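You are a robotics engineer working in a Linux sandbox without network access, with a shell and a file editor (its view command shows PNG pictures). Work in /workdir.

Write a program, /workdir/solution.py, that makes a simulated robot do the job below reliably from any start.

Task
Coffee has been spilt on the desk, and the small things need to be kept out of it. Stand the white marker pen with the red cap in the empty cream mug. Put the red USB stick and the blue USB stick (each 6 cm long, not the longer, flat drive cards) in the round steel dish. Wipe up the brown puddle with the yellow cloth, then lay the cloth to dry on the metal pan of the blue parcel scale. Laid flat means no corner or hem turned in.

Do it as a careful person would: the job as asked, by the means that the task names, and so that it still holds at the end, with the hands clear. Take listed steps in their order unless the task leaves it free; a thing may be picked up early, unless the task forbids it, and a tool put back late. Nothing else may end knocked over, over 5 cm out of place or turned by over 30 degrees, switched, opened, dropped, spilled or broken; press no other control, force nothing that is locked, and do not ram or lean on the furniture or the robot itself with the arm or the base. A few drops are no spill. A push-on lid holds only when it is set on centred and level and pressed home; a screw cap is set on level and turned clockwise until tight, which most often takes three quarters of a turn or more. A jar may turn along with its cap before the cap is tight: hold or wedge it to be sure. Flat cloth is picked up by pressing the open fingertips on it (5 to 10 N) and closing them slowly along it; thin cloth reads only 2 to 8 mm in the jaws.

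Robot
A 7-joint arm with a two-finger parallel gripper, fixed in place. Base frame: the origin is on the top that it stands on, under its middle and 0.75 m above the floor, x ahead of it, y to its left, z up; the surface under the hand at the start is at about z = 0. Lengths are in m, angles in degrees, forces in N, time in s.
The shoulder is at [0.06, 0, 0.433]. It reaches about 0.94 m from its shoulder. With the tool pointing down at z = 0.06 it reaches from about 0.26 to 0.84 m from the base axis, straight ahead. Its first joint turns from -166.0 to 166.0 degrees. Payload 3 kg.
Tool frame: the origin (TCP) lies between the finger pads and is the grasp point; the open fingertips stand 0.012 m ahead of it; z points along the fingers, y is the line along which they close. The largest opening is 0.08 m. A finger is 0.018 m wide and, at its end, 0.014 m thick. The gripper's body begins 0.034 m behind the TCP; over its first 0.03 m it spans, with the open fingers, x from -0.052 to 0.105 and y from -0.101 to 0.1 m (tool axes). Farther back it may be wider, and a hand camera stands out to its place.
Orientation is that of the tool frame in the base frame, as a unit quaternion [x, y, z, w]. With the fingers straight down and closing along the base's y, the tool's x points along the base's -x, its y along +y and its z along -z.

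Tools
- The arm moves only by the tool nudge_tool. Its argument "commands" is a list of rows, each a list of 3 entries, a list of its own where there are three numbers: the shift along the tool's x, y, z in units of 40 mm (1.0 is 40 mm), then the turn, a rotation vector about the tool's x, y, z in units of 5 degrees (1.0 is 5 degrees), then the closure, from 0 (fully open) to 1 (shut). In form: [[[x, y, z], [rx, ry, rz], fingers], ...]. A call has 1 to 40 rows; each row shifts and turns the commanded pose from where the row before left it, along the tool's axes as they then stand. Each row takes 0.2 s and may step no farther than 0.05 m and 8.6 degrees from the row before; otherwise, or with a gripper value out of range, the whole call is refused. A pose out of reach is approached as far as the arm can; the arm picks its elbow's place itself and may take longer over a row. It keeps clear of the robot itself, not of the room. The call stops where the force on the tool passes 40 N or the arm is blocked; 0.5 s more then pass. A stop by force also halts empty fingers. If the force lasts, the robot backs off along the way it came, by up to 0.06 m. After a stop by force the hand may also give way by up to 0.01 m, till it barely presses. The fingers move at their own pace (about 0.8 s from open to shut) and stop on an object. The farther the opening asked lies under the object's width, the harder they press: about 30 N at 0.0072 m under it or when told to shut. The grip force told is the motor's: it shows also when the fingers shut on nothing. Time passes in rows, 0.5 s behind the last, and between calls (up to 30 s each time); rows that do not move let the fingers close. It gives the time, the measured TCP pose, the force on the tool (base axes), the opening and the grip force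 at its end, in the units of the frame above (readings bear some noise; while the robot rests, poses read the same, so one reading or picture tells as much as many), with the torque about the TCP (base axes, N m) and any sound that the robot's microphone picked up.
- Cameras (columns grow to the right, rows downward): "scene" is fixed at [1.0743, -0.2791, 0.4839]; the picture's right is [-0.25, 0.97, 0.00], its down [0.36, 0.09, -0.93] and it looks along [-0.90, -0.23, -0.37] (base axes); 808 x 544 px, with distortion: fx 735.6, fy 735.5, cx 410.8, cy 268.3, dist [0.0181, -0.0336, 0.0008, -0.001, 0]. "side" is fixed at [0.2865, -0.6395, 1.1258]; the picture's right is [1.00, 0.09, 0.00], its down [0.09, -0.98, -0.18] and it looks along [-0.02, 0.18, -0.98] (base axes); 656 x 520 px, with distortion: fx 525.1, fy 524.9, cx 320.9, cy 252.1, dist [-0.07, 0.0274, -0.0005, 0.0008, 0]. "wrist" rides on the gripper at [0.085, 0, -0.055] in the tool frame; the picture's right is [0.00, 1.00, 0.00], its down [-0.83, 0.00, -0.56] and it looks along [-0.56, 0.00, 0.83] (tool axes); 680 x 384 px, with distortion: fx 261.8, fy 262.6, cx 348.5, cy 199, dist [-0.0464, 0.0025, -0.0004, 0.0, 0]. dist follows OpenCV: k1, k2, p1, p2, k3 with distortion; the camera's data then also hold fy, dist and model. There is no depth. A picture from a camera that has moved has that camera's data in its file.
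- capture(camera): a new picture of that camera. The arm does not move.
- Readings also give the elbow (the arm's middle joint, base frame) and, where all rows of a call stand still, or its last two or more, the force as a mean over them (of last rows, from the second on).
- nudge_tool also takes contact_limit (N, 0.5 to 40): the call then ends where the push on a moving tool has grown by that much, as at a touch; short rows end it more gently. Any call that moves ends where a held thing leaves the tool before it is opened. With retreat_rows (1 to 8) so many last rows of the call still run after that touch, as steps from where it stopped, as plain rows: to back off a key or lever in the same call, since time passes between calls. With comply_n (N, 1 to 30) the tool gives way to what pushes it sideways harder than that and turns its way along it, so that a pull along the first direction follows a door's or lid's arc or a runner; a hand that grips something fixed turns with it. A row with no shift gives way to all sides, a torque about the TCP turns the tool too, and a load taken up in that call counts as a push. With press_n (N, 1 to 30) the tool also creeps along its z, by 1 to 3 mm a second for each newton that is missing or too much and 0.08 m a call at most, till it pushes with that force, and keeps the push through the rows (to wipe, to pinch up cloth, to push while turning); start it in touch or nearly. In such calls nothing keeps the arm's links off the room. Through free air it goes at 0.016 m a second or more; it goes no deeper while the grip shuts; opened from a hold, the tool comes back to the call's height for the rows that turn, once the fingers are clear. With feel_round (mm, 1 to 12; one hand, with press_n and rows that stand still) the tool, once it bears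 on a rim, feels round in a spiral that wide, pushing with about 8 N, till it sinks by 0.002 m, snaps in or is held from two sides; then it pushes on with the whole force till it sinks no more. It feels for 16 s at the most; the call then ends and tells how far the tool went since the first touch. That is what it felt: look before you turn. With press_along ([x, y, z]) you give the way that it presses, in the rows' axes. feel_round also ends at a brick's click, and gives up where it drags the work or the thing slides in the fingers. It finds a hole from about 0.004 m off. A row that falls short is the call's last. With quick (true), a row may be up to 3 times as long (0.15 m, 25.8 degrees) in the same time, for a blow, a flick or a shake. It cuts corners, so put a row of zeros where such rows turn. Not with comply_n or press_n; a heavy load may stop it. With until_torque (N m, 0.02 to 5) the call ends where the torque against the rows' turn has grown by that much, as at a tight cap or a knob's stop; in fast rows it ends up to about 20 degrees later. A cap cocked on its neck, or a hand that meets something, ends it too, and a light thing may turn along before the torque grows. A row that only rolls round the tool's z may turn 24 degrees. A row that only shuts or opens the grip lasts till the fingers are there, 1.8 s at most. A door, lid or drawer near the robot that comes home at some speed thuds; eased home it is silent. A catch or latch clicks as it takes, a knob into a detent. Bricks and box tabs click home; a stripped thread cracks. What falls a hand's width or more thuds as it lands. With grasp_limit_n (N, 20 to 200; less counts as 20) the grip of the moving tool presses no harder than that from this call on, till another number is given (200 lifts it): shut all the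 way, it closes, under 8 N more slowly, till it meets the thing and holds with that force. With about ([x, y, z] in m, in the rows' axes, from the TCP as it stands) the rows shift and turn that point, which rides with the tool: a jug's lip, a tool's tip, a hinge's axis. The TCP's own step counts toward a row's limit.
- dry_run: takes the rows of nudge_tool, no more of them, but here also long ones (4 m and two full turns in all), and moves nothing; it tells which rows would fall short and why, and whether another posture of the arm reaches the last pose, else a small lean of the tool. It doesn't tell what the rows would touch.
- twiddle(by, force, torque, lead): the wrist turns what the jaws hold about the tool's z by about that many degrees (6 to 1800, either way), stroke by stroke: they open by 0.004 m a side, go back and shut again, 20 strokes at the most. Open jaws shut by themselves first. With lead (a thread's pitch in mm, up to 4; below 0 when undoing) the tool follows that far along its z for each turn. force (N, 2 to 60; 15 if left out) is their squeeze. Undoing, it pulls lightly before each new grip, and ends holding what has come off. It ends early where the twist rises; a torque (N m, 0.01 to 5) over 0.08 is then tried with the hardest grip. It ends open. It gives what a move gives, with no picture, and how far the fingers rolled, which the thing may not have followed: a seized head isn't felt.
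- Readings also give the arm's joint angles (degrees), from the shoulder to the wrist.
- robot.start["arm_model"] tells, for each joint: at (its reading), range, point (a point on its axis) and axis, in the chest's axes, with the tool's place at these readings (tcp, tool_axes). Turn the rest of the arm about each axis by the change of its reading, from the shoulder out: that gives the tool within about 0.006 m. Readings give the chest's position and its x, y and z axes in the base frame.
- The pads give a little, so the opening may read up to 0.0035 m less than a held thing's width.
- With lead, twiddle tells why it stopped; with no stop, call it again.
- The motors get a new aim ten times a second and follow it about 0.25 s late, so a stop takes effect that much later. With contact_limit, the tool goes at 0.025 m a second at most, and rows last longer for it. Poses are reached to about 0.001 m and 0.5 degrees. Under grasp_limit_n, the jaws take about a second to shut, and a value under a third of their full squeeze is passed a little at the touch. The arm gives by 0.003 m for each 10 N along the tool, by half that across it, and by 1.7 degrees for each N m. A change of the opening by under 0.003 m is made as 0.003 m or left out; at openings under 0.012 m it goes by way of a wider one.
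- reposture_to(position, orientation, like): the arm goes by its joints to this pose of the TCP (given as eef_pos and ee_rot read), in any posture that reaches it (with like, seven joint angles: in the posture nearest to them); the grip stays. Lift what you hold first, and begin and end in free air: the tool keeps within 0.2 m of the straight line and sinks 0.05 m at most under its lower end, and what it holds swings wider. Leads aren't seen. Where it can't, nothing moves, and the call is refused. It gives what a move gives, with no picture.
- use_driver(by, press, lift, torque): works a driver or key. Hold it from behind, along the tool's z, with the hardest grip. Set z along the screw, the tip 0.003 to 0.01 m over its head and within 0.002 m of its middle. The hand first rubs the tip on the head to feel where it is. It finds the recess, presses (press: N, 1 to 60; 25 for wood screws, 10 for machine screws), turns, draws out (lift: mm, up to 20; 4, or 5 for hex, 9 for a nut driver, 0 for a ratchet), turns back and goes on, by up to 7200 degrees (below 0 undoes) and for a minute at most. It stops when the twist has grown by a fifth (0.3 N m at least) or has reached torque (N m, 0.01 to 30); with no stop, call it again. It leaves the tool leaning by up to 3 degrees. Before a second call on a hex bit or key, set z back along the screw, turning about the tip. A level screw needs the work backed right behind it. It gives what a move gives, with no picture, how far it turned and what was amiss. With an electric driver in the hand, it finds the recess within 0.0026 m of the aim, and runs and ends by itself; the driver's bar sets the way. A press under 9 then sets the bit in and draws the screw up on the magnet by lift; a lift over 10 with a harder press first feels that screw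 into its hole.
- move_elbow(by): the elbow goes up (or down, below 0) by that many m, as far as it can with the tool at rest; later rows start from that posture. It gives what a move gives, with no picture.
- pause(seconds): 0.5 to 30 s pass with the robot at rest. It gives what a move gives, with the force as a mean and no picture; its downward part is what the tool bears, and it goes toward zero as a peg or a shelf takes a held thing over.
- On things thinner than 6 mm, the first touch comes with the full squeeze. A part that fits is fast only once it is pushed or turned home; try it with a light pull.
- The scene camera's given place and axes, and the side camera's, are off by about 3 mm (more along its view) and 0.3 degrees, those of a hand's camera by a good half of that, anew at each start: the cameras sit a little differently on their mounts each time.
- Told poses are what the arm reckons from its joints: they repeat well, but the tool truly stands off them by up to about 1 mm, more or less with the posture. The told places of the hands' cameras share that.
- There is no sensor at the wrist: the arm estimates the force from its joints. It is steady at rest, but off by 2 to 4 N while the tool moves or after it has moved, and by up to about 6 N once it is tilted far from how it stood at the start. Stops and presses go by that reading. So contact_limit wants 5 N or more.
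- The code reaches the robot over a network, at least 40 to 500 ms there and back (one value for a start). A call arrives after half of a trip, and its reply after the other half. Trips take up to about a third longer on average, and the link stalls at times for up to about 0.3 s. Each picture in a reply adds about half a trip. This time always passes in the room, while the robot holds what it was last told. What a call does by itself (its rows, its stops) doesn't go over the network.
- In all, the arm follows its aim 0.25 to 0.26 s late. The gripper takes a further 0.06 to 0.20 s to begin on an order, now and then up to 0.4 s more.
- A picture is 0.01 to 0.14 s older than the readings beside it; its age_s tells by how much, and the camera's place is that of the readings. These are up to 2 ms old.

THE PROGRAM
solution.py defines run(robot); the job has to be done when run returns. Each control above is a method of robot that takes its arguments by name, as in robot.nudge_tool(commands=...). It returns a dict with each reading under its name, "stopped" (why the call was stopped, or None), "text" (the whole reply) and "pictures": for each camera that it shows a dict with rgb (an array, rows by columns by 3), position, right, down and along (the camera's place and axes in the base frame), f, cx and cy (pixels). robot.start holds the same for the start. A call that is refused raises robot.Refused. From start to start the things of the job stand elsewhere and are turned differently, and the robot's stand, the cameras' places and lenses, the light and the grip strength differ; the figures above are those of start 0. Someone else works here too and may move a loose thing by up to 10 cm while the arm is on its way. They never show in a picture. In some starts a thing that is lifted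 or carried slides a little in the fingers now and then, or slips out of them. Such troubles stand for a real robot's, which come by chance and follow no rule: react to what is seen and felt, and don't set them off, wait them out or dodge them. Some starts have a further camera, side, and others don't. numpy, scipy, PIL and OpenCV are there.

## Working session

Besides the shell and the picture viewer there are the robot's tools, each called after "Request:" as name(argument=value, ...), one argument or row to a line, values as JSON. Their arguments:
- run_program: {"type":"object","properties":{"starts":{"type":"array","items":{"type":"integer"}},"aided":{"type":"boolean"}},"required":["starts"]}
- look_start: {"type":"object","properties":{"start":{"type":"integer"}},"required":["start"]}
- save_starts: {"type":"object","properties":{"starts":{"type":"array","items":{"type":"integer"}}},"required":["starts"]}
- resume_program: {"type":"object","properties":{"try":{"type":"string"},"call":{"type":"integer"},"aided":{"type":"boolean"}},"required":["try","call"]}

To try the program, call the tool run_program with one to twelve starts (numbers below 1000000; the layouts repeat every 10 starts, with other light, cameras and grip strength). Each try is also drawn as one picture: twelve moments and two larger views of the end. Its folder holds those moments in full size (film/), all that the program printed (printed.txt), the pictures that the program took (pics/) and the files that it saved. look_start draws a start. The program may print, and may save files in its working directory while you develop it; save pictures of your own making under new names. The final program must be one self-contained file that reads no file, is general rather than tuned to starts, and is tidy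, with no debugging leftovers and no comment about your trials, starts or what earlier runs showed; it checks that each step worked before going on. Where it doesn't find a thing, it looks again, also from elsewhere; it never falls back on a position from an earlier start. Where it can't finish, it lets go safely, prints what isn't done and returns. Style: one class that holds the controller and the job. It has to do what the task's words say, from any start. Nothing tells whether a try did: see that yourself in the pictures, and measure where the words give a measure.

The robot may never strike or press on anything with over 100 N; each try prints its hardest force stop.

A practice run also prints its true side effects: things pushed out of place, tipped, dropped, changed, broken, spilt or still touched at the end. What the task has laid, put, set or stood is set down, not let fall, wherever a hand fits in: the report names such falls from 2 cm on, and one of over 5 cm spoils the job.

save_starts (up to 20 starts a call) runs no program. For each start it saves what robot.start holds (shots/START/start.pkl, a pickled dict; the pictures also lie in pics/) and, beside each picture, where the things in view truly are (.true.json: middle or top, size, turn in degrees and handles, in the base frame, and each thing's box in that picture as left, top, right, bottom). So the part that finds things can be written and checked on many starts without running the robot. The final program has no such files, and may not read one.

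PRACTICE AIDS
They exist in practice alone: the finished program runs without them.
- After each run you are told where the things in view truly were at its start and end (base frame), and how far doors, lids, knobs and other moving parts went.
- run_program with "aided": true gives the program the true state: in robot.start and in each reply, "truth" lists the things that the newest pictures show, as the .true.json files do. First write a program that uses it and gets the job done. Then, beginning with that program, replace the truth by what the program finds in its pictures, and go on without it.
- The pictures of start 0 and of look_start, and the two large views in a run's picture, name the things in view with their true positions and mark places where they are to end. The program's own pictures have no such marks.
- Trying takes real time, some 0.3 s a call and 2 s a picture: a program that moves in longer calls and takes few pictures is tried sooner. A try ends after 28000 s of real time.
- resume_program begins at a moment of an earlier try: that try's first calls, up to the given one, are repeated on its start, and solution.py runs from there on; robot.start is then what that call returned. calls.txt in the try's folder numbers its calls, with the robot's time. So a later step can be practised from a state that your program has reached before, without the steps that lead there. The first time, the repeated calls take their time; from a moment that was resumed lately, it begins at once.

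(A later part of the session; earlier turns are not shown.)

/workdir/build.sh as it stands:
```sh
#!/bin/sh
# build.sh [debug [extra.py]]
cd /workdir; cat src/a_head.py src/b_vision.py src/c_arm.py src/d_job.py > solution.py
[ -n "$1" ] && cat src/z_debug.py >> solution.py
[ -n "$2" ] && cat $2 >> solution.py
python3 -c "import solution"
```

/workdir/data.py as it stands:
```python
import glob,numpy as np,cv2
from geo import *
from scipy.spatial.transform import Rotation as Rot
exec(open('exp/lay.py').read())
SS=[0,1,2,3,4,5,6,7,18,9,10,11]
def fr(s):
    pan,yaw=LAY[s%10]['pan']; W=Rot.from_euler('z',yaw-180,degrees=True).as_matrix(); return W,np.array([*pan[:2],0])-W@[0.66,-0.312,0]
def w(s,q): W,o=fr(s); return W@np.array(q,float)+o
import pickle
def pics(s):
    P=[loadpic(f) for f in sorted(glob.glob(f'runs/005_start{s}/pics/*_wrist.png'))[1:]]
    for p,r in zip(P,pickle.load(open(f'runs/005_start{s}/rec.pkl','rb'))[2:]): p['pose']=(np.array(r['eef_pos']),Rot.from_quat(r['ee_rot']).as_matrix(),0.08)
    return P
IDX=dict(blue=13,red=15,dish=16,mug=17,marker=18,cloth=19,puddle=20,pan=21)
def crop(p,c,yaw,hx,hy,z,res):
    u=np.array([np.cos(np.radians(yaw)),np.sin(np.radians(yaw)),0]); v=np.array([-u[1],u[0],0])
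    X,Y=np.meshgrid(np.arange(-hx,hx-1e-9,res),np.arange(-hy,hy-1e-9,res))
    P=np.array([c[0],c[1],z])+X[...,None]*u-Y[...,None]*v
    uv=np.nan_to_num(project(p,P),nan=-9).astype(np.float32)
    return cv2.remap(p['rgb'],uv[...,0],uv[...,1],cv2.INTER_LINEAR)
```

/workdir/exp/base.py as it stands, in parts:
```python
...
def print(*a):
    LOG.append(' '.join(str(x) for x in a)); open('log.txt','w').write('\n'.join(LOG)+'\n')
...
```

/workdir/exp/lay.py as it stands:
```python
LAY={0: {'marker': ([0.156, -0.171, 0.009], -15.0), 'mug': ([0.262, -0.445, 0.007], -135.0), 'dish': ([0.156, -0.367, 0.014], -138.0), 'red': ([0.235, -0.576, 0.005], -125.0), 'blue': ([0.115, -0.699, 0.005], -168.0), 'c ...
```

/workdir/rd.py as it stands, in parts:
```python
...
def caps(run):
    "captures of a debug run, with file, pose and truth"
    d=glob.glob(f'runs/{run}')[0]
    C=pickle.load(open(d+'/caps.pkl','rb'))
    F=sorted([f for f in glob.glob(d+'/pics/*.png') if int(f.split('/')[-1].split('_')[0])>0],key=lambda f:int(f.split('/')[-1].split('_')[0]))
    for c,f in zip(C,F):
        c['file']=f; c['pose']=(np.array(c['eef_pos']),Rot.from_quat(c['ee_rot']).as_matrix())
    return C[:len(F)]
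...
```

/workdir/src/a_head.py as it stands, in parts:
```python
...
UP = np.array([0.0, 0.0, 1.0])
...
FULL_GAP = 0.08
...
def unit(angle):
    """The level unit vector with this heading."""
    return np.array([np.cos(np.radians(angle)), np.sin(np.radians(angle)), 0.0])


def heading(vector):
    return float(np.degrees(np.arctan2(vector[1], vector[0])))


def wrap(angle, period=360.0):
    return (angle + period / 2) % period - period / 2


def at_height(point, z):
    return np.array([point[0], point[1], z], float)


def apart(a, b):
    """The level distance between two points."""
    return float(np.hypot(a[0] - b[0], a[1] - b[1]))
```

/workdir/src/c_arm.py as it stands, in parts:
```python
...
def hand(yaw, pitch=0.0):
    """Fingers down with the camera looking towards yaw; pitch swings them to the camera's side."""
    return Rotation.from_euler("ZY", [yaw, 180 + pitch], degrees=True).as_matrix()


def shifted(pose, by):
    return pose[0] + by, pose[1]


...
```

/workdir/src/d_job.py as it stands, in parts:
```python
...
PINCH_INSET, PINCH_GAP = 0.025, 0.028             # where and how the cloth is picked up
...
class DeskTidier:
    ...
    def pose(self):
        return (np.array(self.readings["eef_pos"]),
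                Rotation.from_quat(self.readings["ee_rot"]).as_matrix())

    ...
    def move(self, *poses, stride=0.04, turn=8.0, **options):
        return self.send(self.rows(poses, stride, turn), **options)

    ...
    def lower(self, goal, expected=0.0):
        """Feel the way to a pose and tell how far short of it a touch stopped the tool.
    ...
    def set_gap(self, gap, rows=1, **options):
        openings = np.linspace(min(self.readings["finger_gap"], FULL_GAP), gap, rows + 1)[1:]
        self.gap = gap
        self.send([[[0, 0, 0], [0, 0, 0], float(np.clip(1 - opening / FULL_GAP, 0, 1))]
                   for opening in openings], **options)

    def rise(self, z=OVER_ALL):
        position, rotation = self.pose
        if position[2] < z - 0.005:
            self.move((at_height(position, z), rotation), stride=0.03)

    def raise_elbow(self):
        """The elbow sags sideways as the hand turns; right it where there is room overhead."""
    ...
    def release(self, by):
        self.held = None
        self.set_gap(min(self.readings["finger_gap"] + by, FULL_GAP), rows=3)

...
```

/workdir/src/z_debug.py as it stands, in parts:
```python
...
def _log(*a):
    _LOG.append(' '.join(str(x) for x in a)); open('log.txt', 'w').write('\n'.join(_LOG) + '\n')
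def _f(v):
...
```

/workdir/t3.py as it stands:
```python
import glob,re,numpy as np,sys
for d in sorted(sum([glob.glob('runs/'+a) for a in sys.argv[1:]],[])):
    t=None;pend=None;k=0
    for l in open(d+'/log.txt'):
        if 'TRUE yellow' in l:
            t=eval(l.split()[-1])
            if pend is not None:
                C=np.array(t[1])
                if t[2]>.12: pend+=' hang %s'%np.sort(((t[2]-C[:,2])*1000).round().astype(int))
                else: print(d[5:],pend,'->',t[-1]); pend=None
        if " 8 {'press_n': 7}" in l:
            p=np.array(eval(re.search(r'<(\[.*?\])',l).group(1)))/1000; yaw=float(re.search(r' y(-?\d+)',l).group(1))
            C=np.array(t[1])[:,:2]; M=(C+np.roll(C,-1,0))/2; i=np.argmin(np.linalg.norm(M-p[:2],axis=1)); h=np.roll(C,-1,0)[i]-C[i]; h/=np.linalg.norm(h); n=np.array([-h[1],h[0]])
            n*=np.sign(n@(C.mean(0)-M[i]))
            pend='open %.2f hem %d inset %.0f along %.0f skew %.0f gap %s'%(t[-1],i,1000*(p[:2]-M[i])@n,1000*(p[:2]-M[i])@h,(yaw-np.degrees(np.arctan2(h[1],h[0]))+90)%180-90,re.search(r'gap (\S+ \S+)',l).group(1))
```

View /workdir/v/a.png

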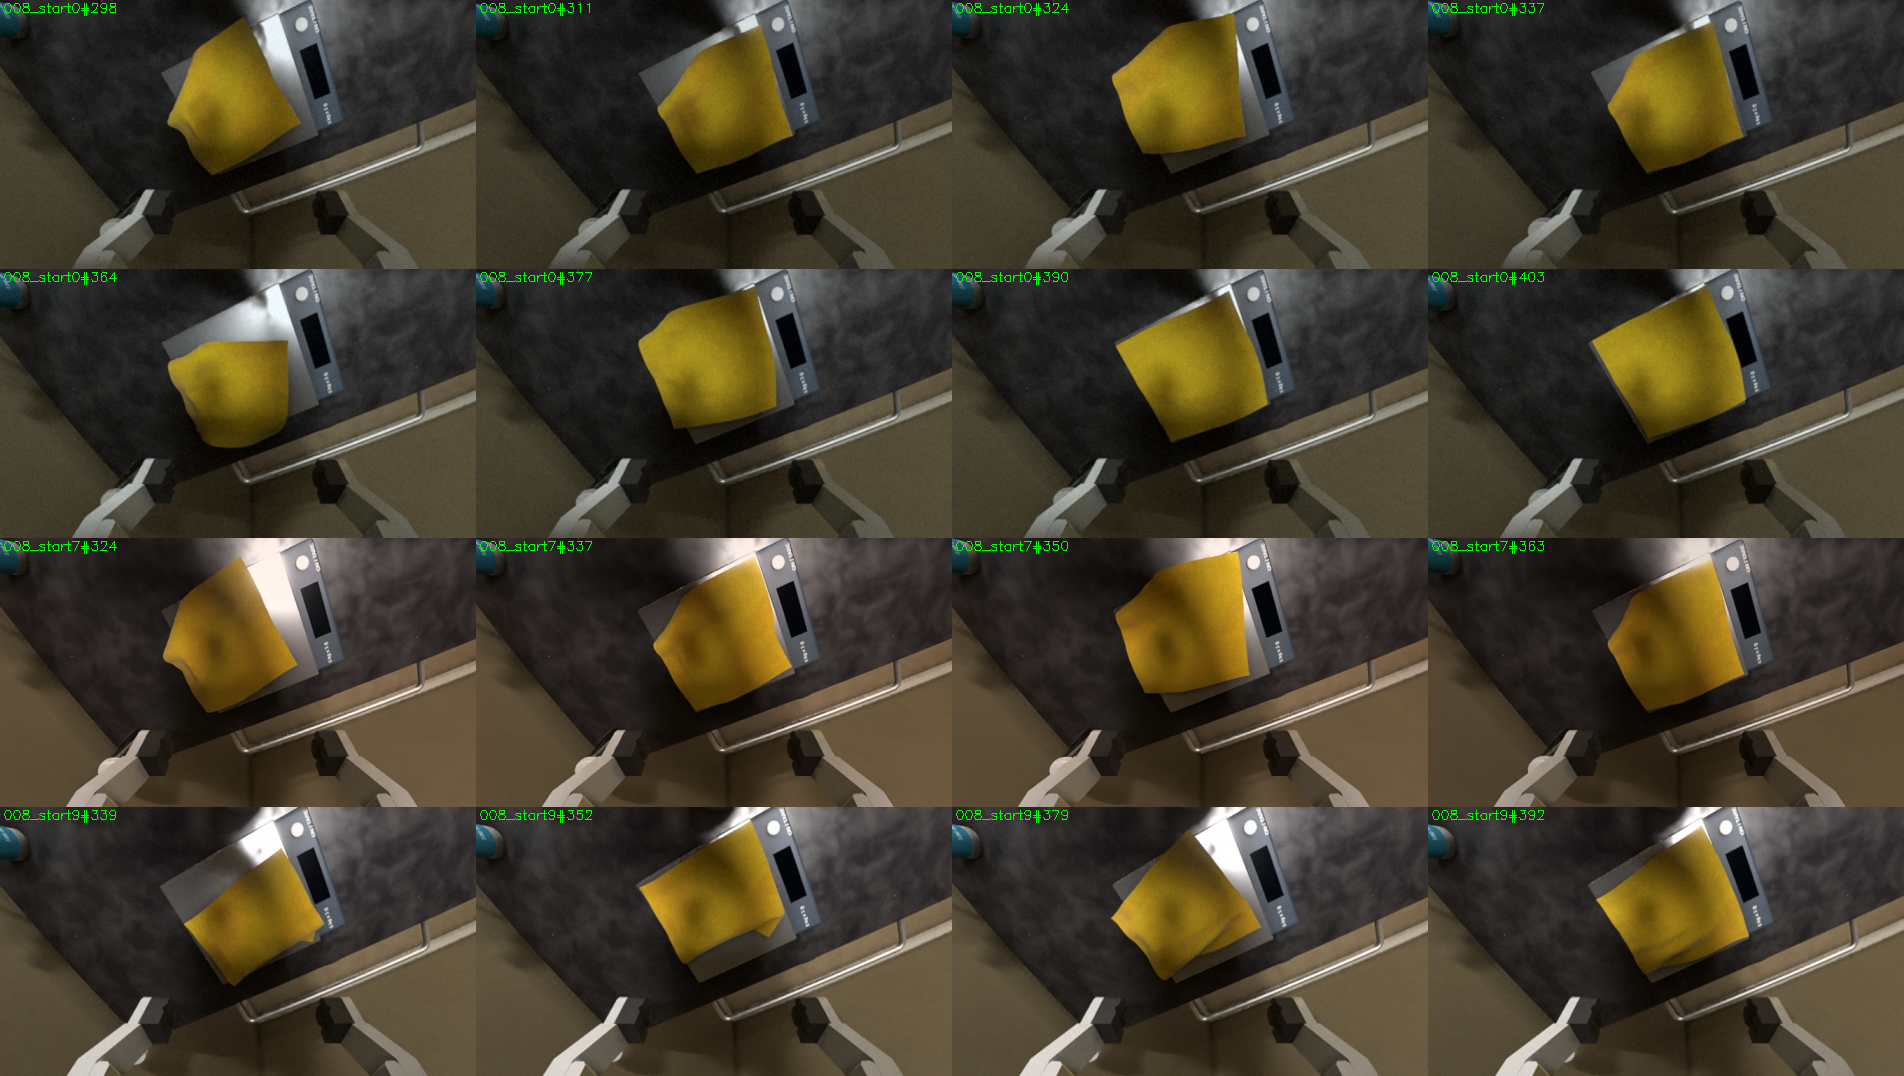

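```bash
cd /workdir
python3 - <<'E'
from data import *
for k in range(10):
    W,o=fr(k); f=lambda n:np.round((W.T@(np.array([*LAY[k][n][0][:2],0])-o))[:2],3)
    print(k,LAY[k]['pan'],'base in 8',np.round(W.T@-o,3)[:2],{n:f(n).tolist() for n in LAY[k] if n in('mug','dish')})
E
cat > exp/cb.py <<'E'

def _frame(job):
    t = [t for t in job.robot.start['truth'] if t['name'] == 'yellow microfibre cloth'][0]
    best = []
    for pan, yaw in _PANS:
        W = Rotation.from_euler('z', yaw - 180, degrees=True).as_matrix(); o = at_height(pan, 0) - W @ [0.66, -0.312, 0]
        best.append((apart(W @ [.598, -.054, 0] + o, t['centre']), W, o, yaw - 180))
    _, job.W, job.o, job.a = min(best, key=lambda b: b[0])
def _P(job, p, yaw, pitch=0): return (job.W @ np.array(p, float) + job.o, hand(yaw + job.a, pitch))
def _cl(job, tag, cam='wrist'):
    job.robot.capture(camera=cam)
    for t in job.robot.caps[-1]['truth']:
        if t['name'] == 'yellow microfibre cloth':
            C = (np.array(t['own_corners']) - job.o) @ job.W; H = np.roll(C, -1, 0) - C; c = (np.array(t['centre']) - job.o) @ job.W
            yaw = np.degrees(np.angle(((H[:, 0] + 1j * H[:, 1]) ** 4).sum())) / 4
            sp = min(np.linalg.norm(H, axis=1).min(), np.linalg.norm(C[:2] - C[2:], axis=1).min() / 2 ** .5) / .157
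            _log('RES', '#%d' % job.robot.n, tag, 'open', t['lies_open'], 'sp %.2f' % sp, 'off', _f(c - [.66, -.312, .032]), 'yaw %.0f' % yaw, 'top', t['top_z'])
            return Record(C=C, centre=c, yaw=yaw, open=t['lies_open'], sp=sp)
    if cam == 'wrist': return _cl(job, tag, 'scene')
def _view(job, p, tag):
    job.gap = FULL_GAP; job.rise(0.13)
    job.move(_P(job, [p[0] + 0.01, p[1], 0.2], 0, 10)); job.raise_elbow()
    return _cl(job, tag)
def _slide(job, a, ya, way, z, gap):
    job.gap = gap
    s = _P(job, at_height(a, z + 0.016), ya)
    job.move((at_height(s[0], 0.14), s[1]), shifted(s, 0.05 * UP)); job.move(shifted(s, 0.012 * UP), stride=0.02)
    job.lower(shifted(s, -0.01 * UP), expected=0.012)
    zz = job.pose[0][2]
    job.move(*[_P(job, at_height(b, zz), yb) for b, yb in way], stride=0.008, turn=4, press_n=6)
    job.move(shifted(job.pose, 0.05 * UP), stride=0.02)
def _hem(cl, i):
    a, b = cl.C[i], cl.C[(i + 1) % 4]; mid = (a + b) / 2; out = heading(b - a) + 90
    return mid, wrap(out + 180 * (unit(out) @ (mid - cl.centre) < 0))
def _pinch(job, cl, z, i, inset, side=1):
    mid, lead = _hem(cl, i)
    q = at_height(mid - inset * unit(lead), z + 0.016); p = _P(job, q, lead + 90 * side)
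    job.gap = PINCH_GAP
    job.move((at_height(p[0], 0.14), p[1]), shifted(p, 0.05 * UP)); job.move(shifted(p, 0.012 * UP), stride=0.02)
    job.lower(shifted(p, -0.01 * UP), expected=0.014)
    job.set_gap(PINCH_GAP, rows=2, press_n=7); job.set_gap(0.0, rows=8, press_n=7)
    job.set_gap(0.0, rows=2)
    return q, lead
def _drop(job):
    job.release(PINCH_GAP); job.move(shifted(job.pose, 0.05 * UP), stride=0.015)
def _centre(job, cl, i):
    mid, out = _hem(cl, (i + 2) % 4)
    _slide(job, mid - 0.028 * unit(out), out - 90 - 20, [([.66, -.312 + 0.0785 - 0.028], -20)], 0.032, 0.024)
def _launch(job, cl, i, lead, c):
    "slide the cloth so that hem i faces lead and its centre is at c"
    mid, out = _hem(cl, i); turn = wrap(lead - out); m = cl.C.mean(0)
    via = [([.66, -.045], -turn / 2 - 20), ([.66, -.045], turn / 2 - 20)] if abs(turn) > 20 else []
    _slide(job, m, -turn / 2 - 20, via + [(c, turn / 2 - 20)], 0, 0.07)
    return _view(job, c, 'launch')
def _reset(job, cl, i):
    q, lead = _pinch(job, cl, 0.032, (i + 2) % 4, 0.027, -1)
    job.move(_P(job, q + [0, 0, .012], lead - 90), _P(job, [.66, -.06, .045], 0), _P(job, [.66, .055, .02], 0), stride=0.015); _drop(job)
    cl = _view(job, (.66, -.02), 'off')
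    for _ in range(1):
        mid, out = _hem(cl, i)
        _slide(job, mid - 0.03 * unit(out), out + 90 - 60, [([.66, -.165 + .03], -60)], 0, 0.05)
        cl = _view(job, (.66, -.08), 'reset')
    return cl
def _wipe(job):
    _frame(job)
    job.move(_P(job, [.5, -.2, .27], 0))
    _view(job, (.62, -.06), 'start')
    _slide(job, [.648, -.05], -86, [([.69, -.085], -90), ([.775, -.093], -90)], 0, 0.05)
    job.robot.pause(seconds=20)
    cl = _view(job, (.70, -.09), 'wiped')
    _slide(job, cl.centre - [.05, 0, 0], -90, [(cl.centre - [.15, 0, 0], -90)], 0, 0.05)
    job.robot.pause(seconds=20)
    return _view(job, (.62, -.09), 'back')
E
python3 - <<'E'
from data import *
open('exp/cb.py','a').write('_PANS = %r\n'%[LAY[k]['pan'] for k in range(10)])
E
cat > exp/c2.py <<'E'
def _main(job):
    cl = _wipe(job)
    k = int(abs(job.robot.start['pictures']['wrist']['f']) * 1000) % 2
    V = [('side25', 2, .025, .098, .06), ('dry25', 1, .025, .098, .06), ('dry31', 1, .031, .105, .06), ('dry20', 1, .020, .098, .06), ('dry25low', 1, .025, .08, .06)]
    if k: V = [V[1], V[2], V[4], V[3], V[0]]
    for name, i, inset, h, over in V:
        cl = _launch(job, cl, i, -90, [.66, -.087])
        if cl.sp < .93: break
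        q, lead = _pinch(job, cl, 0, i, inset)
        y = -.312 - .042 - over
        job.move(_P(job, [q[0], q[1], h], lead + 90), stride=0.015)
        _cl(job, 'up', 'scene')
        job.move(_P(job, [.66, -.25, h], 0), _P(job, [.66, y, h], 0, -4), stride=0.015)
        _cl(job, 'end', 'scene')
        job.move(_P(job, [.66, y, .056], 0, -4), stride=0.015); _drop(job)
        cl = _view(job, (.66, -.32), 'LAID ' + name)
        _centre(job, cl, i)
        cl = _view(job, (.66, -.32), 'SLID ' + name)
        if cl.sp < .93: break
        cl = _reset(job, cl, i)
E
cat exp/cb.py exp/c2.py > exp/_x.py; ./build.sh debug exp/_x.py
```

```text
0 ([0.317, -0.687, 0.032], 135.0) base in 8 [-0.05 -0.05] {'mug': [0.45, -0.18], 'dish': [0.32, -0.2]}
1 ([0.71, -0.262, 0.032], 180.0) base in 8 [-0.05 -0.05] {'mug': [0.492, -0.201], 'dish': [0.32, -0.26]}
2 ([0.652, 0.282, 0.032], -135.0) base in 8 [-0.   -0.05] {'mug': [0.449, -0.18], 'dish': [0.32, -0.26]}
3 ([0.723, 0.281, 0.032], -135.0) base in 8 [-0.05   0.001] {'mug': [0.374, -0.125], 'dish': [0.357, -0.277]}
4 ([0.71, -0.262, 0.032], 180.0) base in 8 [-0.05 -0.05] {'mug': [0.43, 0.039], 'dish': [0.32, -0.26]}
5 ([0.687, 0.246, 0.032], -135.0) base in 8 [ 0. -0.] {'mug': [0.449, -0.278], 'dish': [0.321, -0.26]}
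6 ([0.652, 0.282, 0.032], -135.0) base in 8 [-0.   -0.05] {'mug': [0.449, -0.18], 'dish': [0.32, -0.26]}
7 ([0.687, 0.246, 0.032], -135.0) base in 8 [ 0. -0.] {'mug': [0.451, -0.209], 'dish': [0.31, -0.16]}
8 ([0.66, -0.312, 0.032], 180.0) base in 8 [0. 0.] {'mug': [0.45, -0.18], 'dish': [0.32, -0.26]}
9 ([0.66, -0.312, 0.032], 180.0) base in 8 [0. 0.] {'mug': [0.514, -0.239], 'dish': [0.32, -0.26]}
```

Request:
run_program(
  starts=[0,2,5,7,4,3],
  aided=true,
)

```text
start 0: the program ran to its end; ended at 549 s after 281 calls; force stops 0; side effects: none; picture: runs/009_start0/film.png
truly, at the start (base frame, m): marker pen middle [0.156, -0.171, 0.009], turned -15.0 degrees; mug top [0.262, -0.445, 0.007], turned -135.0 degrees; usb stick middle [0.235, -0.576, 0.005], turned -125.0 degrees; dish top [0.156, -0.367, 0.014], turned -138.0 degrees; usb stick middle [0.115, -0.699, 0.005], turned -168.0 degrees; yellow microfibre cloth middle [0.456, -0.46, 0.003], its own corners [[0.57, -0.452, 0.003], [0.451, -0.35, 0.006], [0.346, -0.467, 0.003], [0.465, -0.569, 0.005]], 100% lying open; parcel scale pan top [0.317, -0.687, 0.032], turned 135.0 degrees; mug middle [0.249, -0.458, 0.048], turned -135.0 degrees; steel parts dish middle [0.156, -0.367, 0.021], turned -138.0 degrees; scale tare key middle [0.346, -0.57, 0.024], slid to -0.0 (shut 0.0, open 0.002); returned memory module middle [0.049, -0.311, 0.002], turned 149.0 degrees; parcel scale middle [0.332, -0.672, 0.011], turned 135.0 degrees; scale pan middle [0.316, -0.688, 0.03], slid to -0.0 (shut 0.0, open 0.004); spare memory module middle [-0.011, -0.279, 0.002], turned 116.0 degrees; spare heat sink middle [-0.014, -0.509, 0.016], turned 135.0 degrees
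truly, at the end (base frame, m): marker pen middle [0.156, -0.171, 0.009], turned -15.0 degrees; mug top [0.262, -0.445, 0.007], turned -135.0 degrees; usb stick middle [0.235, -0.576, 0.005], turned -125.0 degrees; dish top [0.156, -0.367, 0.014], turned -138.0 degrees; usb stick middle [0.115, -0.699, 0.005], turned -168.0 degrees; yellow microfibre cloth middle [0.478, -0.528, 0.003], its own corners [[0.476, -0.414, 0.003], [0.367, -0.527, 0.005], [0.478, -0.637, 0.003], [0.586, -0.524, 0.006]], 100% lying open; parcel scale pan top [0.317, -0.687, 0.032], turned 135.0 degrees; scale tare key middle [0.347, -0.57, 0.024], slid to -0.0 (shut 0.0, open 0.002); parcel scale middle [0.332, -0.672, 0.011], turned 135.0 degrees; scale pan middle [0.316, -0.688, 0.03], slid to -0.0 (shut 0.0, open 0.004); mug middle [0.249, -0.458, 0.048], turned -135.0 degrees; steel parts dish middle [0.156, -0.367, 0.021], turned -138.0 degrees
truly, parts that move: scale tare key slides from 0 (shut) to 2 (open) mm: -0 at the start, -0 to -0 on the way, -0 at the end; scale pan slides from 0 (shut) to 4 (open) mm: -0 at the start, -0 to 0.6 on the way, -0 at the end; spray head slides from 0 (shut) to 5 (open) mm: 0 at the start, 0 to 0 on the way, 0 at the end; top pedestal drawer slides from 0 (shut) to 455 (open) mm: 0 at the start, 0 to 0 on the way, 0 at the end

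start 2: the program ran to its end; ended at 487 s after 281 calls; force stops 0; side effects: none; picture: runs/009_start2/film.png
truly, at the start (base frame, m): marker pen middle [0.25, 0.299, 0.009], turned -33.0 degrees; mug top [0.41, 0.226, 0.007], turned -45.0 degrees; usb stick middle [0.27, 0.157, 0.005], turned -156.0 degrees; dish top [0.375, 0.078, 0.014], turned -135.0 degrees; usb stick middle [0.556, 0.009, 0.005], turned -2.0 degrees; yellow microfibre cloth middle [0.425, 0.42, 0.003], its own corners [[0.417, 0.535, 0.003], [0.314, 0.415, 0.006], [0.431, 0.311, 0.003], [0.534, 0.43, 0.005]], 100% lying open; parcel scale pan top [0.652, 0.282, 0.032], turned -135.0 degrees; spare heat sink middle [0.474, -0.049, 0.016], turned -135.0 degrees; paste pot lid middle [0.375, -0.134, 0.023], turned -135.0 degrees; steel parts dish middle [0.375, 0.078, 0.021], turned -135.0 degrees; rescue disc middle [0.452, -0.212, 0.063], turned -135.0 degrees; thermal paste pot middle [0.375, -0.134, 0.012], turned -135.0 degrees; spray head middle [0.658, -0.064, 0.124], slid to 0.0 (shut 0.0, open 0.005); backup disc middle [0.472, -0.232, 0.063], turned -135.0 degrees; returned memory module middle [0.276, 0.014, 0.002], turned -121.0 degrees; blue microfibre cloth middle [0.53, -0.152, 0.603], its own corners [[0.533, -0.074, 0.603], [0.458, -0.148, 0.606], [0.526, -0.227, 0.603], [0.601, -0.154, 0.604]], 100% lying open
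truly, at the end (base frame, m): marker pen middle [0.25, 0.299, 0.009], turned -33.0 degrees; mug top [0.41, 0.226, 0.007], turned -45.0 degrees; usb stick middle [0.27, 0.157, 0.005], turned -156.0 degrees; dish top [0.375, 0.078, 0.014], turned -135.0 degrees; usb stick middle [0.556, 0.009, 0.005], turned -2.0 degrees; yellow microfibre cloth middle [0.493, 0.442, 0.003], its own corners [[0.379, 0.44, 0.003], [0.492, 0.332, 0.005], [0.602, 0.443, 0.003], [0.488, 0.551, 0.006]], 100% lying open; parcel scale pan top [0.652, 0.282, 0.032], turned -135.0 degrees; scale tare key middle [0.534, 0.311, 0.024], slid to -0.0 (shut 0.0, open 0.002); parcel scale middle [0.636, 0.297, 0.011], turned -135.0 degrees; scale pan middle [0.652, 0.281, 0.03], slid to -0.0 (shut 0.0, open 0.004); mug middle [0.423, 0.214, 0.048], turned -45.0 degrees; steel parts dish middle [0.375, 0.078, 0.021], turned -135.0 degrees
truly, parts that move: spray head slides from 0 (shut) to 5 (open) mm: 0 at the start, 0 to 0 on the way, 0 at the end; scale tare key slides from 0 (shut) to 2 (open) mm: -0 at the start, -0 to -0 on the way, -0 at the end; scale pan slides from 0 (shut) to 4 (open) mm: -0 at the start, -0 to 0.6 on the way, -0 at the end; top pedestal drawer slides from 0 (shut) to 455 (open) mm: 0 at the start, 0 to 0 on the way, 0 at the end

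start 5: the program ran to its end; ended at 87 s after 29 calls; force stops 0; side effects: none; picture: runs/009_start5/film.png
truly, at the start (base frame, m): marker pen middle [0.266, 0.177, 0.009], turned -171.0 degrees; mug top [0.514, 0.121, 0.007], turned -45.0 degrees; usb stick middle [0.366, 0.156, 0.005], turned -141.0 degrees; dish top [0.41, 0.043, 0.014], turned -135.0 degrees; usb stick middle [0.724, -0.006, 0.005], turned -111.0 degrees; yellow microfibre cloth middle [0.46, 0.385, 0.003], its own corners [[0.452, 0.499, 0.003], [0.35, 0.38, 0.006], [0.467, 0.276, 0.003], [0.569, 0.395, 0.005]], 100% lying open; parcel scale pan top [0.687, 0.246, 0.032], turned -135.0 degrees; mug middle [0.527, 0.108, 0.048], turned -45.0 degrees; steel parts dish middle [0.41, 0.043, 0.021], turned -135.0 degrees; scale tare key middle [0.57, 0.276, 0.024], slid to -0.0 (shut 0.0, open 0.002); spray head middle [0.693, -0.099, 0.124], slid to 0.0 (shut 0.0, open 0.005); spare heat sink middle [0.509, -0.085, 0.016], turned -135.0 degrees; scale pan middle [0.688, 0.246, 0.03], slid to -0.0 (shut 0.0, open 0.004); returned memory module middle [0.311, -0.021, 0.002], turned -121.0 degrees; parcel scale middle [0.672, 0.262, 0.011], turned -135.0 degrees; screen cleaner middle [0.693, -0.099, 0.056], turned -135.0 degrees
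truly, at the end (base frame, m): marker pen middle [0.266, 0.177, 0.009], turned -171.0 degrees; mug top [0.514, 0.121, 0.007], turned -45.0 degrees; usb stick middle [0.366, 0.156, 0.005], turned -141.0 degrees; dish top [0.41, 0.043, 0.014], turned -135.0 degrees; usb stick middle [0.724, -0.006, 0.005], turned -111.0 degrees; yellow microfibre cloth middle [0.52, 0.394, 0.004], its own corners [[0.536, 0.504, 0.003], [0.412, 0.408, 0.005], [0.511, 0.287, 0.003], [0.623, 0.391, 0.004]], 98% lying open; parcel scale pan top [0.687, 0.246, 0.032], turned -135.0 degrees; scale tare key middle [0.57, 0.276, 0.024], slid to -0.0 (shut 0.0, open 0.002); parcel scale middle [0.672, 0.262, 0.011], turned -135.0 degrees; scale pan middle [0.688, 0.246, 0.03], slid to -0.0 (shut 0.0, open 0.004); mug middle [0.527, 0.108, 0.048], turned -45.0 degrees; steel parts dish middle [0.41, 0.043, 0.021], turned -135.0 degrees
truly, parts that move: scale tare key slides from 0 (shut) to 2 (open) mm: -0 at the start, -0 to -0 on the way, -0 at the end; spray head slides from 0 (shut) to 5 (open) mm: 0 at the start, 0 to 0 on the way, 0 at the end; scale pan slides from 0 (shut) to 4 (open) mm: -0 at the start, -0 to -0 on the way, -0 at the end; top pedestal drawer slides from 0 (shut) to 455 (open) mm: 0 at the start, 0 to 0 on the way, 0 at the end

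start 7: the program ran to its end; ended at 498 s after 281 calls; force stops 0; side effects: none; picture: runs/009_start7/film.png
truly, at the start (base frame, m): marker pen middle [0.309, 0.302, 0.009], turned 129.0 degrees; mug top [0.467, 0.171, 0.007], turned -40.0 degrees; usb stick middle [0.56, 0.075, 0.005], turned 28.0 degrees; dish top [0.332, 0.106, 0.014], turned 134.0 degrees; usb stick middle [0.792, -0.032, 0.005], turned -98.0 degrees; yellow microfibre cloth middle [0.46, 0.385, 0.003], its own corners [[0.452, 0.499, 0.003], [0.35, 0.38, 0.006], [0.467, 0.276, 0.003], [0.569, 0.395, 0.005]], 100% lying open; parcel scale pan top [0.687, 0.246, 0.032], turned -135.0 degrees; paste pot lid middle [0.41, -0.17, 0.023], turned -135.0 degrees; spare heat sink middle [0.509, -0.085, 0.016], turned -135.0 degrees; rescue disc middle [0.488, -0.247, 0.063], turned -135.0 degrees; thermal paste pot middle [0.41, -0.17, 0.012], turned -135.0 degrees; returned memory module middle [0.311, -0.021, 0.002], turned -121.0 degrees; spray head middle [0.693, -0.099, 0.124], slid to 0.0 (shut 0.0, open 0.005); backup disc middle [0.508, -0.267, 0.063], turned -135.0 degrees; spare memory module middle [0.279, -0.081, 0.002], turned -154.0 degrees; steel parts dish middle [0.332, 0.106, 0.021], turned 134.0 degrees
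truly, at the end (base frame, m): marker pen middle [0.309, 0.302, 0.009], turned 129.0 degrees; mug top [0.467, 0.171, 0.007], turned -40.0 degrees; usb stick middle [0.56, 0.075, 0.005], turned 28.0 degrees; dish top [0.332, 0.106, 0.014], turned 134.0 degrees; usb stick middle [0.792, -0.032, 0.005], turned -98.0 degrees; yellow microfibre cloth middle [0.528, 0.406, 0.003], its own corners [[0.414, 0.403, 0.003], [0.527, 0.295, 0.005], [0.637, 0.407, 0.003], [0.523, 0.515, 0.003]], 100% lying open; parcel scale pan top [0.687, 0.246, 0.032], turned -135.0 degrees; scale tare key middle [0.57, 0.276, 0.024], slid to -0.0 (shut 0.0, open 0.002); parcel scale middle [0.672, 0.262, 0.011], turned -135.0 degrees; scale pan middle [0.688, 0.246, 0.03], slid to -0.0 (shut 0.0, open 0.004); mug middle [0.481, 0.159, 0.048], turned -40.0 degrees; steel parts dish middle [0.332, 0.106, 0.021], turned 134.0 degrees
truly, parts that move: spray head slides from 0 (shut) to 5 (open) mm: 0 at the start, 0 to 0 on the way, 0 at the end; scale tare key slides from 0 (shut) to 2 (open) mm: -0 at the start, -0 to -0 on the way, -0 at the end; scale pan slides from 0 (shut) to 4 (open) mm: -0 at the start, -0 to 0.5 on the way, -0 at the end; top pedestal drawer slides from 0 (shut) to 455 (open) mm: 0 at the start, 0 to 0 on the way, 0 at the end

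start 4: the program ran to its end; ended at 324 s after 157 calls; force stops 0; side effects: none; picture: runs/009_start4/film.png
truly, at the start (base frame, m): marker pen middle [0.264, 0.051, 0.009], turned 5.0 degrees; mug top [0.48, 0.089, 0.007], turned 157.0 degrees; usb stick middle [0.492, -0.216, 0.005], turned -140.0 degrees; dish top [0.37, -0.21, 0.014], turned 180.0 degrees; usb stick middle [0.725, -0.416, 0.005], turned -104.0 degrees; yellow microfibre cloth middle [0.648, -0.004, 0.003], its own corners [[0.723, 0.083, 0.003], [0.566, 0.071, 0.006], [0.575, -0.086, 0.003], [0.732, -0.074, 0.005]], 100% lying open; parcel scale pan top [0.71, -0.262, 0.032], turned 180.0 degrees; mug middle [0.464, 0.096, 0.048], turned 157.0 degrees; scale tare key middle [0.648, -0.158, 0.024], slid to -0.0 (shut 0.0, open 0.002); steel parts dish middle [0.37, -0.21, 0.021], turned 180.0 degrees; returned memory module middle [0.255, -0.185, 0.002], turned -166.0 degrees; parcel scale middle [0.71, -0.24, 0.011], turned 180.0 degrees; scale pan middle [0.71, -0.263, 0.03], slid to -0.0 (shut 0.0, open 0.004); spare memory module middle [0.19, -0.205, 0.002], turned 161.0 degrees
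truly, at the end (base frame, m): marker pen middle [0.264, 0.051, 0.009], turned 5.0 degrees; mug top [0.48, 0.089, 0.007], turned 157.0 degrees; usb stick middle [0.492, -0.216, 0.005], turned -140.0 degrees; dish top [0.37, -0.21, 0.014], turned 180.0 degrees; usb stick middle [0.725, -0.416, 0.005], turned -104.0 degrees; yellow microfibre cloth middle [0.711, -0.262, 0.036], its own corners [[0.632, -0.184, 0.035], [0.635, -0.339, 0.038], [0.779, -0.343, 0.035], [0.786, -0.187, 0.036]], 99% lying open; parcel scale pan top [0.71, -0.262, 0.032], turned 180.0 degrees; scale pan middle [0.71, -0.263, 0.03], slid to -0.0 (shut 0.0, open 0.004); parcel scale middle [0.71, -0.24, 0.011], turned 180.0 degrees; scale tare key middle [0.648, -0.158, 0.024], slid to -0.0 (shut 0.0, open 0.002); bud pot lid middle [0.805, -0.52, 0.081], turned 180.0 degrees; cotton bud middle [0.803, -0.503, 0.04], turned 7.0 degrees; cotton bud middle [0.791, -0.51, 0.04], turned 52.0 degrees; cotton bud middle [0.816, -0.507, 0.04], turned -38.0 degrees; cotton bud middle [0.788, -0.522, 0.04], turned 97.0 degrees; cotton bud pot middle [0.805, -0.52, 0.041], turned 180.0 degrees
truly, parts that move: scale tare key slides from 0 (shut) to 2 (open) mm: -0 at the start, -0 to -0 on the way, -0 at the end; scale pan slides from 0 (shut) to 4 (open) mm: -0 at the start, -0 to 0.5 on the way, -0 at the end; spray head slides from 0 (shut) to 5 (open) mm: 0 at the start, 0 to 0 on the way, 0 at the end

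start 3: the program ran to its end; ended at 269 s after 133 calls; force stops 0; side effects: none; picture: runs/009_start3/film.png
truly, at the start (base frame, m): marker pen middle [0.198, 0.267, 0.009], turned -111.0 degrees; mug top [0.389, 0.211, 0.007], turned -146.0 degrees; usb stick middle [0.595, 0.235, 0.005], turned 157.0 degrees; dish top [0.484, 0.091, 0.014], turned 45.0 degrees; usb stick middle [0.657, 0.12, 0.005], turned -89.0 degrees; yellow microfibre cloth middle [0.496, 0.42, 0.003], its own corners [[0.488, 0.535, 0.003], [0.385, 0.415, 0.006], [0.502, 0.311, 0.003], [0.605, 0.43, 0.005]], 100% lying open; parcel scale pan top [0.723, 0.281, 0.032], turned -135.0 degrees; paste pot lid middle [0.445, -0.134, 0.023], turned -135.0 degrees; rescue disc middle [0.523, -0.212, 0.063], turned -135.0 degrees; thermal paste pot middle [0.445, -0.134, 0.012], turned -135.0 degrees; backup disc middle [0.543, -0.232, 0.063], turned -135.0 degrees; spare memory module middle [0.315, -0.046, 0.002], turned -154.0 degrees; returned memory module middle [0.346, 0.014, 0.002], turned -121.0 degrees; spare heat sink middle [0.544, -0.049, 0.016], turned -135.0 degrees; drivers disc middle [0.563, -0.251, 0.063], turned -135.0 degrees; test key middle [0.278, -0.25, 0.036], slid to -0.0 (shut 0.0, open 0.002)
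truly, at the end (base frame, m): marker pen middle [0.198, 0.267, 0.009], turned -111.0 degrees; mug top [0.389, 0.211, 0.007], turned -146.0 degrees; usb stick middle [0.595, 0.235, 0.005], turned 157.0 degrees; dish top [0.484, 0.091, 0.014], turned 45.0 degrees; usb stick middle [0.657, 0.12, 0.005], turned -89.0 degrees; yellow microfibre cloth middle [0.565, 0.45, 0.004], its own corners [[0.451, 0.447, 0.003], [0.564, 0.342, 0.006], [0.673, 0.451, 0.003], [0.569, 0.503, 0.003]], 98% lying open; parcel scale pan top [0.723, 0.281, 0.032], turned -135.0 degrees; scale tare key middle [0.605, 0.311, 0.024], slid to -0.0 (shut 0.0, open 0.002); parcel scale middle [0.707, 0.297, 0.011], turned -135.0 degrees; scale pan middle [0.723, 0.281, 0.03], slid to -0.0 (shut 0.0, open 0.004); mug middle [0.374, 0.201, 0.048], turned -146.0 degrees; steel parts dish middle [0.484, 0.091, 0.021], turned 45.0 degrees
truly, parts that move: test key slides from 0 (shut) to 2 (open) mm: -0 at the start, -0 to -0 on the way, -0 at the end; scale tare key slides from 0 (shut) to 2 (open) mm: -0 at the start, -0 to -0 on the way, -0 at the end; scale pan slides from 0 (shut) to 4 (open) mm: -0 at the start, -0 to 0.6 on the way, -0 at the end; spray head slides from 0 (shut) to 5 (open) mm: 0 at the start, 0 to 0 on the way, 0 at the end
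```

```bash
cd /workdir; for d in runs/009_*; do echo $d; grep -h "^RES\|Error" $d/log.txt | grep -v " start \| wiped\| back \| up \| end " | cut -c5-; done
```

```text
runs/009_start0
#29 launch open 1.0 sp 0.97 off [-8,223,-29] yaw -2 top 0.006
#45 LAID side25 open 0.84 sp 0.87 off [3,-75,-6] yaw 5 top 0.042
#53 SLID side25 open 1.0 sp 0.98 off [-4,-4,3] yaw -2 top 0.038
#65 off open 1.0 sp 0.97 off [-13,325,-29] yaw -13 top 0.008
#73 reset open 1.0 sp 0.98 off [1,228,-29] yaw 2 top 0.007
#81 launch open 1.0 sp 0.96 off [6,229,-29] yaw -1 top 0.007
#97 LAID dry25 open 0.91 sp 0.91 off [2,-70,-3] yaw 2 top 0.037
#105 SLID dry25 open 1.0 sp 0.98 off [2,-4,3] yaw -1 top 0.039
#117 off open 0.86 sp 0.76 off [1,316,-27] yaw 6 top 0.017
#125 reset open 1.0 sp 0.99 off [1,226,-29] yaw 1 top 0.007
#133 launch open 1.0 sp 0.99 off [1,225,-29] yaw 1 top 0.007
#149 LAID dry31 open 0.83 sp 0.60 off [0,-85,-4] yaw 2 top 0.043
#157 SLID dry31 open 1.0 sp 0.97 off [4,-2,3] yaw -0 top 0.042
#169 off open 0.86 sp 0.78 off [1,315,-27] yaw 4 top 0.017
#177 reset open 1.0 sp 0.99 off [2,226,-29] yaw 1 top 0.007
#185 launch open 1.0 sp 0.98 off [3,225,-29] yaw 1 top 0.006
#201 LAID dry20 open 0.95 sp 0.78 off [0,-71,-5] yaw 0 top 0.038
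#209 SLID dry20 open 1.0 sp 0.98 off [2,-2,3] yaw 1 top 0.04
#221 off open 0.85 sp 0.76 off [1,317,-27] yaw 4 top 0.017
#229 reset open 1.0 sp 0.98 off [1,225,-29] yaw 1 top 0.007
#237 launch open 1.0 sp 0.97 off [2,224,-29] yaw 1 top 0.007
#253 LAID dry25low open 0.93 sp 0.81 off [0,-62,-4] yaw 1 top 0.038
#261 SLID dry25low open 1.0 sp 0.98 off [4,-5,3] yaw -1 top 0.039
#273 off open 0.86 sp 0.76 off [0,318,-27] yaw 6 top 0.017
#281 reset open 1.0 sp 0.99 off [1,226,-29] yaw 1 top 0.007
runs/009_start2
#29 launch open 1.0 sp 0.97 off [-8,221,-29] yaw -2 top 0.005
#45 LAID side25 open 0.87 sp 0.88 off [-6,-70,-5] yaw 9 top 0.041
#53 SLID side25 open 1.0 sp 0.97 off [-4,-4,3] yaw -3 top 0.039
#65 off open 1.0 sp 0.96 off [-13,328,-29] yaw -15 top 0.009
#73 reset open 1.0 sp 0.97 off [-3,226,-29] yaw 2 top 0.008
#81 launch open 1.0 sp 0.96 off [4,226,-29] yaw -1 top 0.007
#97 LAID dry25 open 0.92 sp 0.79 off [-2,-73,-5] yaw -0 top 0.037
#105 SLID dry25 open 1.0 sp 0.98 off [4,-4,3] yaw 0 top 0.039
#117 off open 0.86 sp 0.77 off [1,316,-27] yaw 4 top 0.017
#125 reset open 1.0 sp 0.99 off [1,224,-29] yaw 1 top 0.007
#133 launch open 1.0 sp 0.99 off [1,223,-29] yaw 1 top 0.007
#149 LAID dry31 open 0.92 sp 0.91 off [-6,-77,-5] yaw 5 top 0.037
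#157 SLID dry31 open 1.0 sp 0.97 off [1,-2,3] yaw -0 top 0.04
#169 off open 0.85 sp 0.79 off [0,314,-27] yaw 6 top 0.018
#177 reset open 1.0 sp 0.99 off [2,226,-29] yaw 1 top 0.007
#185 launch open 1.0 sp 0.98 off [2,226,-29] yaw 1 top 0.006
#201 LAID dry20 open 0.9 sp 0.94 off [4,-73,-4] yaw 1 top 0.038
#209 SLID dry20 open 1.0 sp 0.98 off [5,-5,3] yaw 0 top 0.04
#221 off open 0.85 sp 0.79 off [2,316,-27] yaw 5 top 0.017
#229 reset open 1.0 sp 0.98 off [0,225,-29] yaw 1 top 0.007
#237 launch open 1.0 sp 0.99 off [1,224,-29] yaw 1 top 0.007
#253 LAID dry25low open 0.94 sp 0.80 off [0,-64,-4] yaw 1 top 0.038
#261 SLID dry25low open 1.0 sp 0.97 off [4,-3,3] yaw -1 top 0.041
#273 off open 0.86 sp 0.79 off [1,316,-27] yaw 4 top 0.018
#281 reset open 1.0 sp 0.99 off [1,226,-29] yaw 1 top 0.007
runs/009_start3
#29 launch open 1.0 sp 0.97 off [-8,224,-29] yaw -3 top 0.006
#45 LAID side25 open 0.86 sp 0.87 off [-6,-74,-6] yaw 10 top 0.041
#53 SLID side25 open 1.0 sp 0.96 off [-4,-6,3] yaw -3 top 0.039
#65 off open 0.87 sp 0.77 off [-10,321,-27] yaw -16 top 0.025
#73 reset open 1.0 sp 0.97 off [0,226,-29] yaw 1 top 0.008
#81 launch open 1.0 sp 0.97 off [4,227,-29] yaw -1 top 0.007
#97 LAID dry25 open 0.94 sp 0.77 off [-1,-75,-5] yaw -1 top 0.039
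#105 SLID dry25 open 1.0 sp 0.98 off [3,-3,3] yaw -0 top 0.041
#117 off open 0.83 sp 0.51 off [4,312,-27] yaw -4 top 0.016
#125 reset open 1.0 sp 0.76 off [2,226,-29] yaw -1 top 0.012
#133 launch open 0.98 sp 0.73 off [8,231,-28] yaw -0 top 0.013
runs/009_start4
#29 launch open 1.0 sp 0.97 off [-7,222,-29] yaw -3 top 0.006
#45 LAID side25 open 0.86 sp 0.85 off [-7,-72,-5] yaw 11 top 0.043
#53 SLID side25 open 1.0 sp 0.96 off [-6,-6,3] yaw -3 top 0.042
#65 off open 1.0 sp 0.97 off [-11,327,-29] yaw -14 top 0.009
#73 reset open 1.0 sp 0.97 off [0,228,-29] yaw 2 top 0.008
#81 launch open 1.0 sp 0.96 off [2,227,-29] yaw -0 top 0.007
#97 LAID dry25 open 0.93 sp 0.78 off [0,-73,-5] yaw -0 top 0.037
#105 SLID dry25 open 1.0 sp 0.97 off [2,-3,3] yaw 0 top 0.039
#117 off open 0.86 sp 0.76 off [1,316,-27] yaw 6 top 0.017
#125 reset open 1.0 sp 0.99 off [0,226,-29] yaw 1 top 0.007
#133 launch open 1.0 sp 0.98 off [1,226,-29] yaw 1 top 0.006
#149 LAID dry31 open 0.83 sp 0.72 off [-3,-83,-4] yaw 8 top 0.046
#157 SLID dry31 open 0.99 sp 0.92 off [1,0,4] yaw -1 top 0.051
runs/009_start5
#29 launch open 0.98 sp 0.91 off [-13,223,-28] yaw -6 top 0.014
runs/009_start7
#29 launch open 1.0 sp 0.97 off [-6,221,-29] yaw -2 top 0.006
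#45 LAID side25 open 0.84 sp 0.68 off [-4,-76,-6] yaw 7 top 0.042
#53 SLID side25 open 1.0 sp 0.97 off [-4,-3,3] yaw -2 top 0.039
#65 off open 1.0 sp 0.96 off [-12,327,-29] yaw -14 top 0.009
#73 reset open 1.0 sp 0.97 off [-1,226,-29] yaw 2 top 0.008
#81 launch open 1.0 sp 0.96 off [3,228,-29] yaw -1 top 0.007
#97 LAID dry25 open 0.92 sp 0.92 off [1,-71,-3] yaw 2 top 0.037
#105 SLID dry25 open 1.0 sp 0.98 off [4,-4,3] yaw 0 top 0.039
#117 off open 0.85 sp 0.79 off [3,314,-27] yaw 5 top 0.017
#125 reset open 1.0 sp 0.99 off [2,226,-29] yaw 1 top 0.007
#133 launch open 1.0 sp 0.99 off [2,226,-29] yaw 1 top 0.007
#149 LAID dry31 open 0.86 sp 0.79 off [-4,-85,-7] yaw 8 top 0.037
#157 SLID dry31 open 1.0 sp 0.96 off [2,-4,3] yaw -1 top 0.044
#169 off open 0.84 sp 0.79 off [1,314,-27] yaw 4 top 0.017
#177 reset open 1.0 sp 0.99 off [0,226,-29] yaw 1 top 0.007
#185 launch open 1.0 sp 0.98 off [1,226,-29] yaw 1 top 0.006
#201 LAID dry20 open 0.91 sp 0.92 off [-9,-70,-4] yaw 14 top 0.038
#209 SLID dry20 open 1.0 sp 0.96 off [1,-3,3] yaw -1 top 0.044
#221 off open 0.86 sp 0.79 off [1,316,-27] yaw 4 top 0.017
#229 reset open 1.0 sp 0.99 off [1,224,-29] yaw 1 top 0.007
#237 launch open 1.0 sp 0.98 off [1,225,-29] yaw 1 top 0.007
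#253 LAID dry25low open 0.94 sp 0.82 off [1,-64,-4] yaw 1 top 0.037
#261 SLID dry25low open 1.0 sp 0.98 off [4,-4,3] yaw -0 top 0.041
#273 off open 0.85 sp 0.79 off [1,315,-27] yaw 6 top 0.018
#281 reset open 1.0 sp 0.99 off [1,226,-29] yaw 1 top 0.007
```

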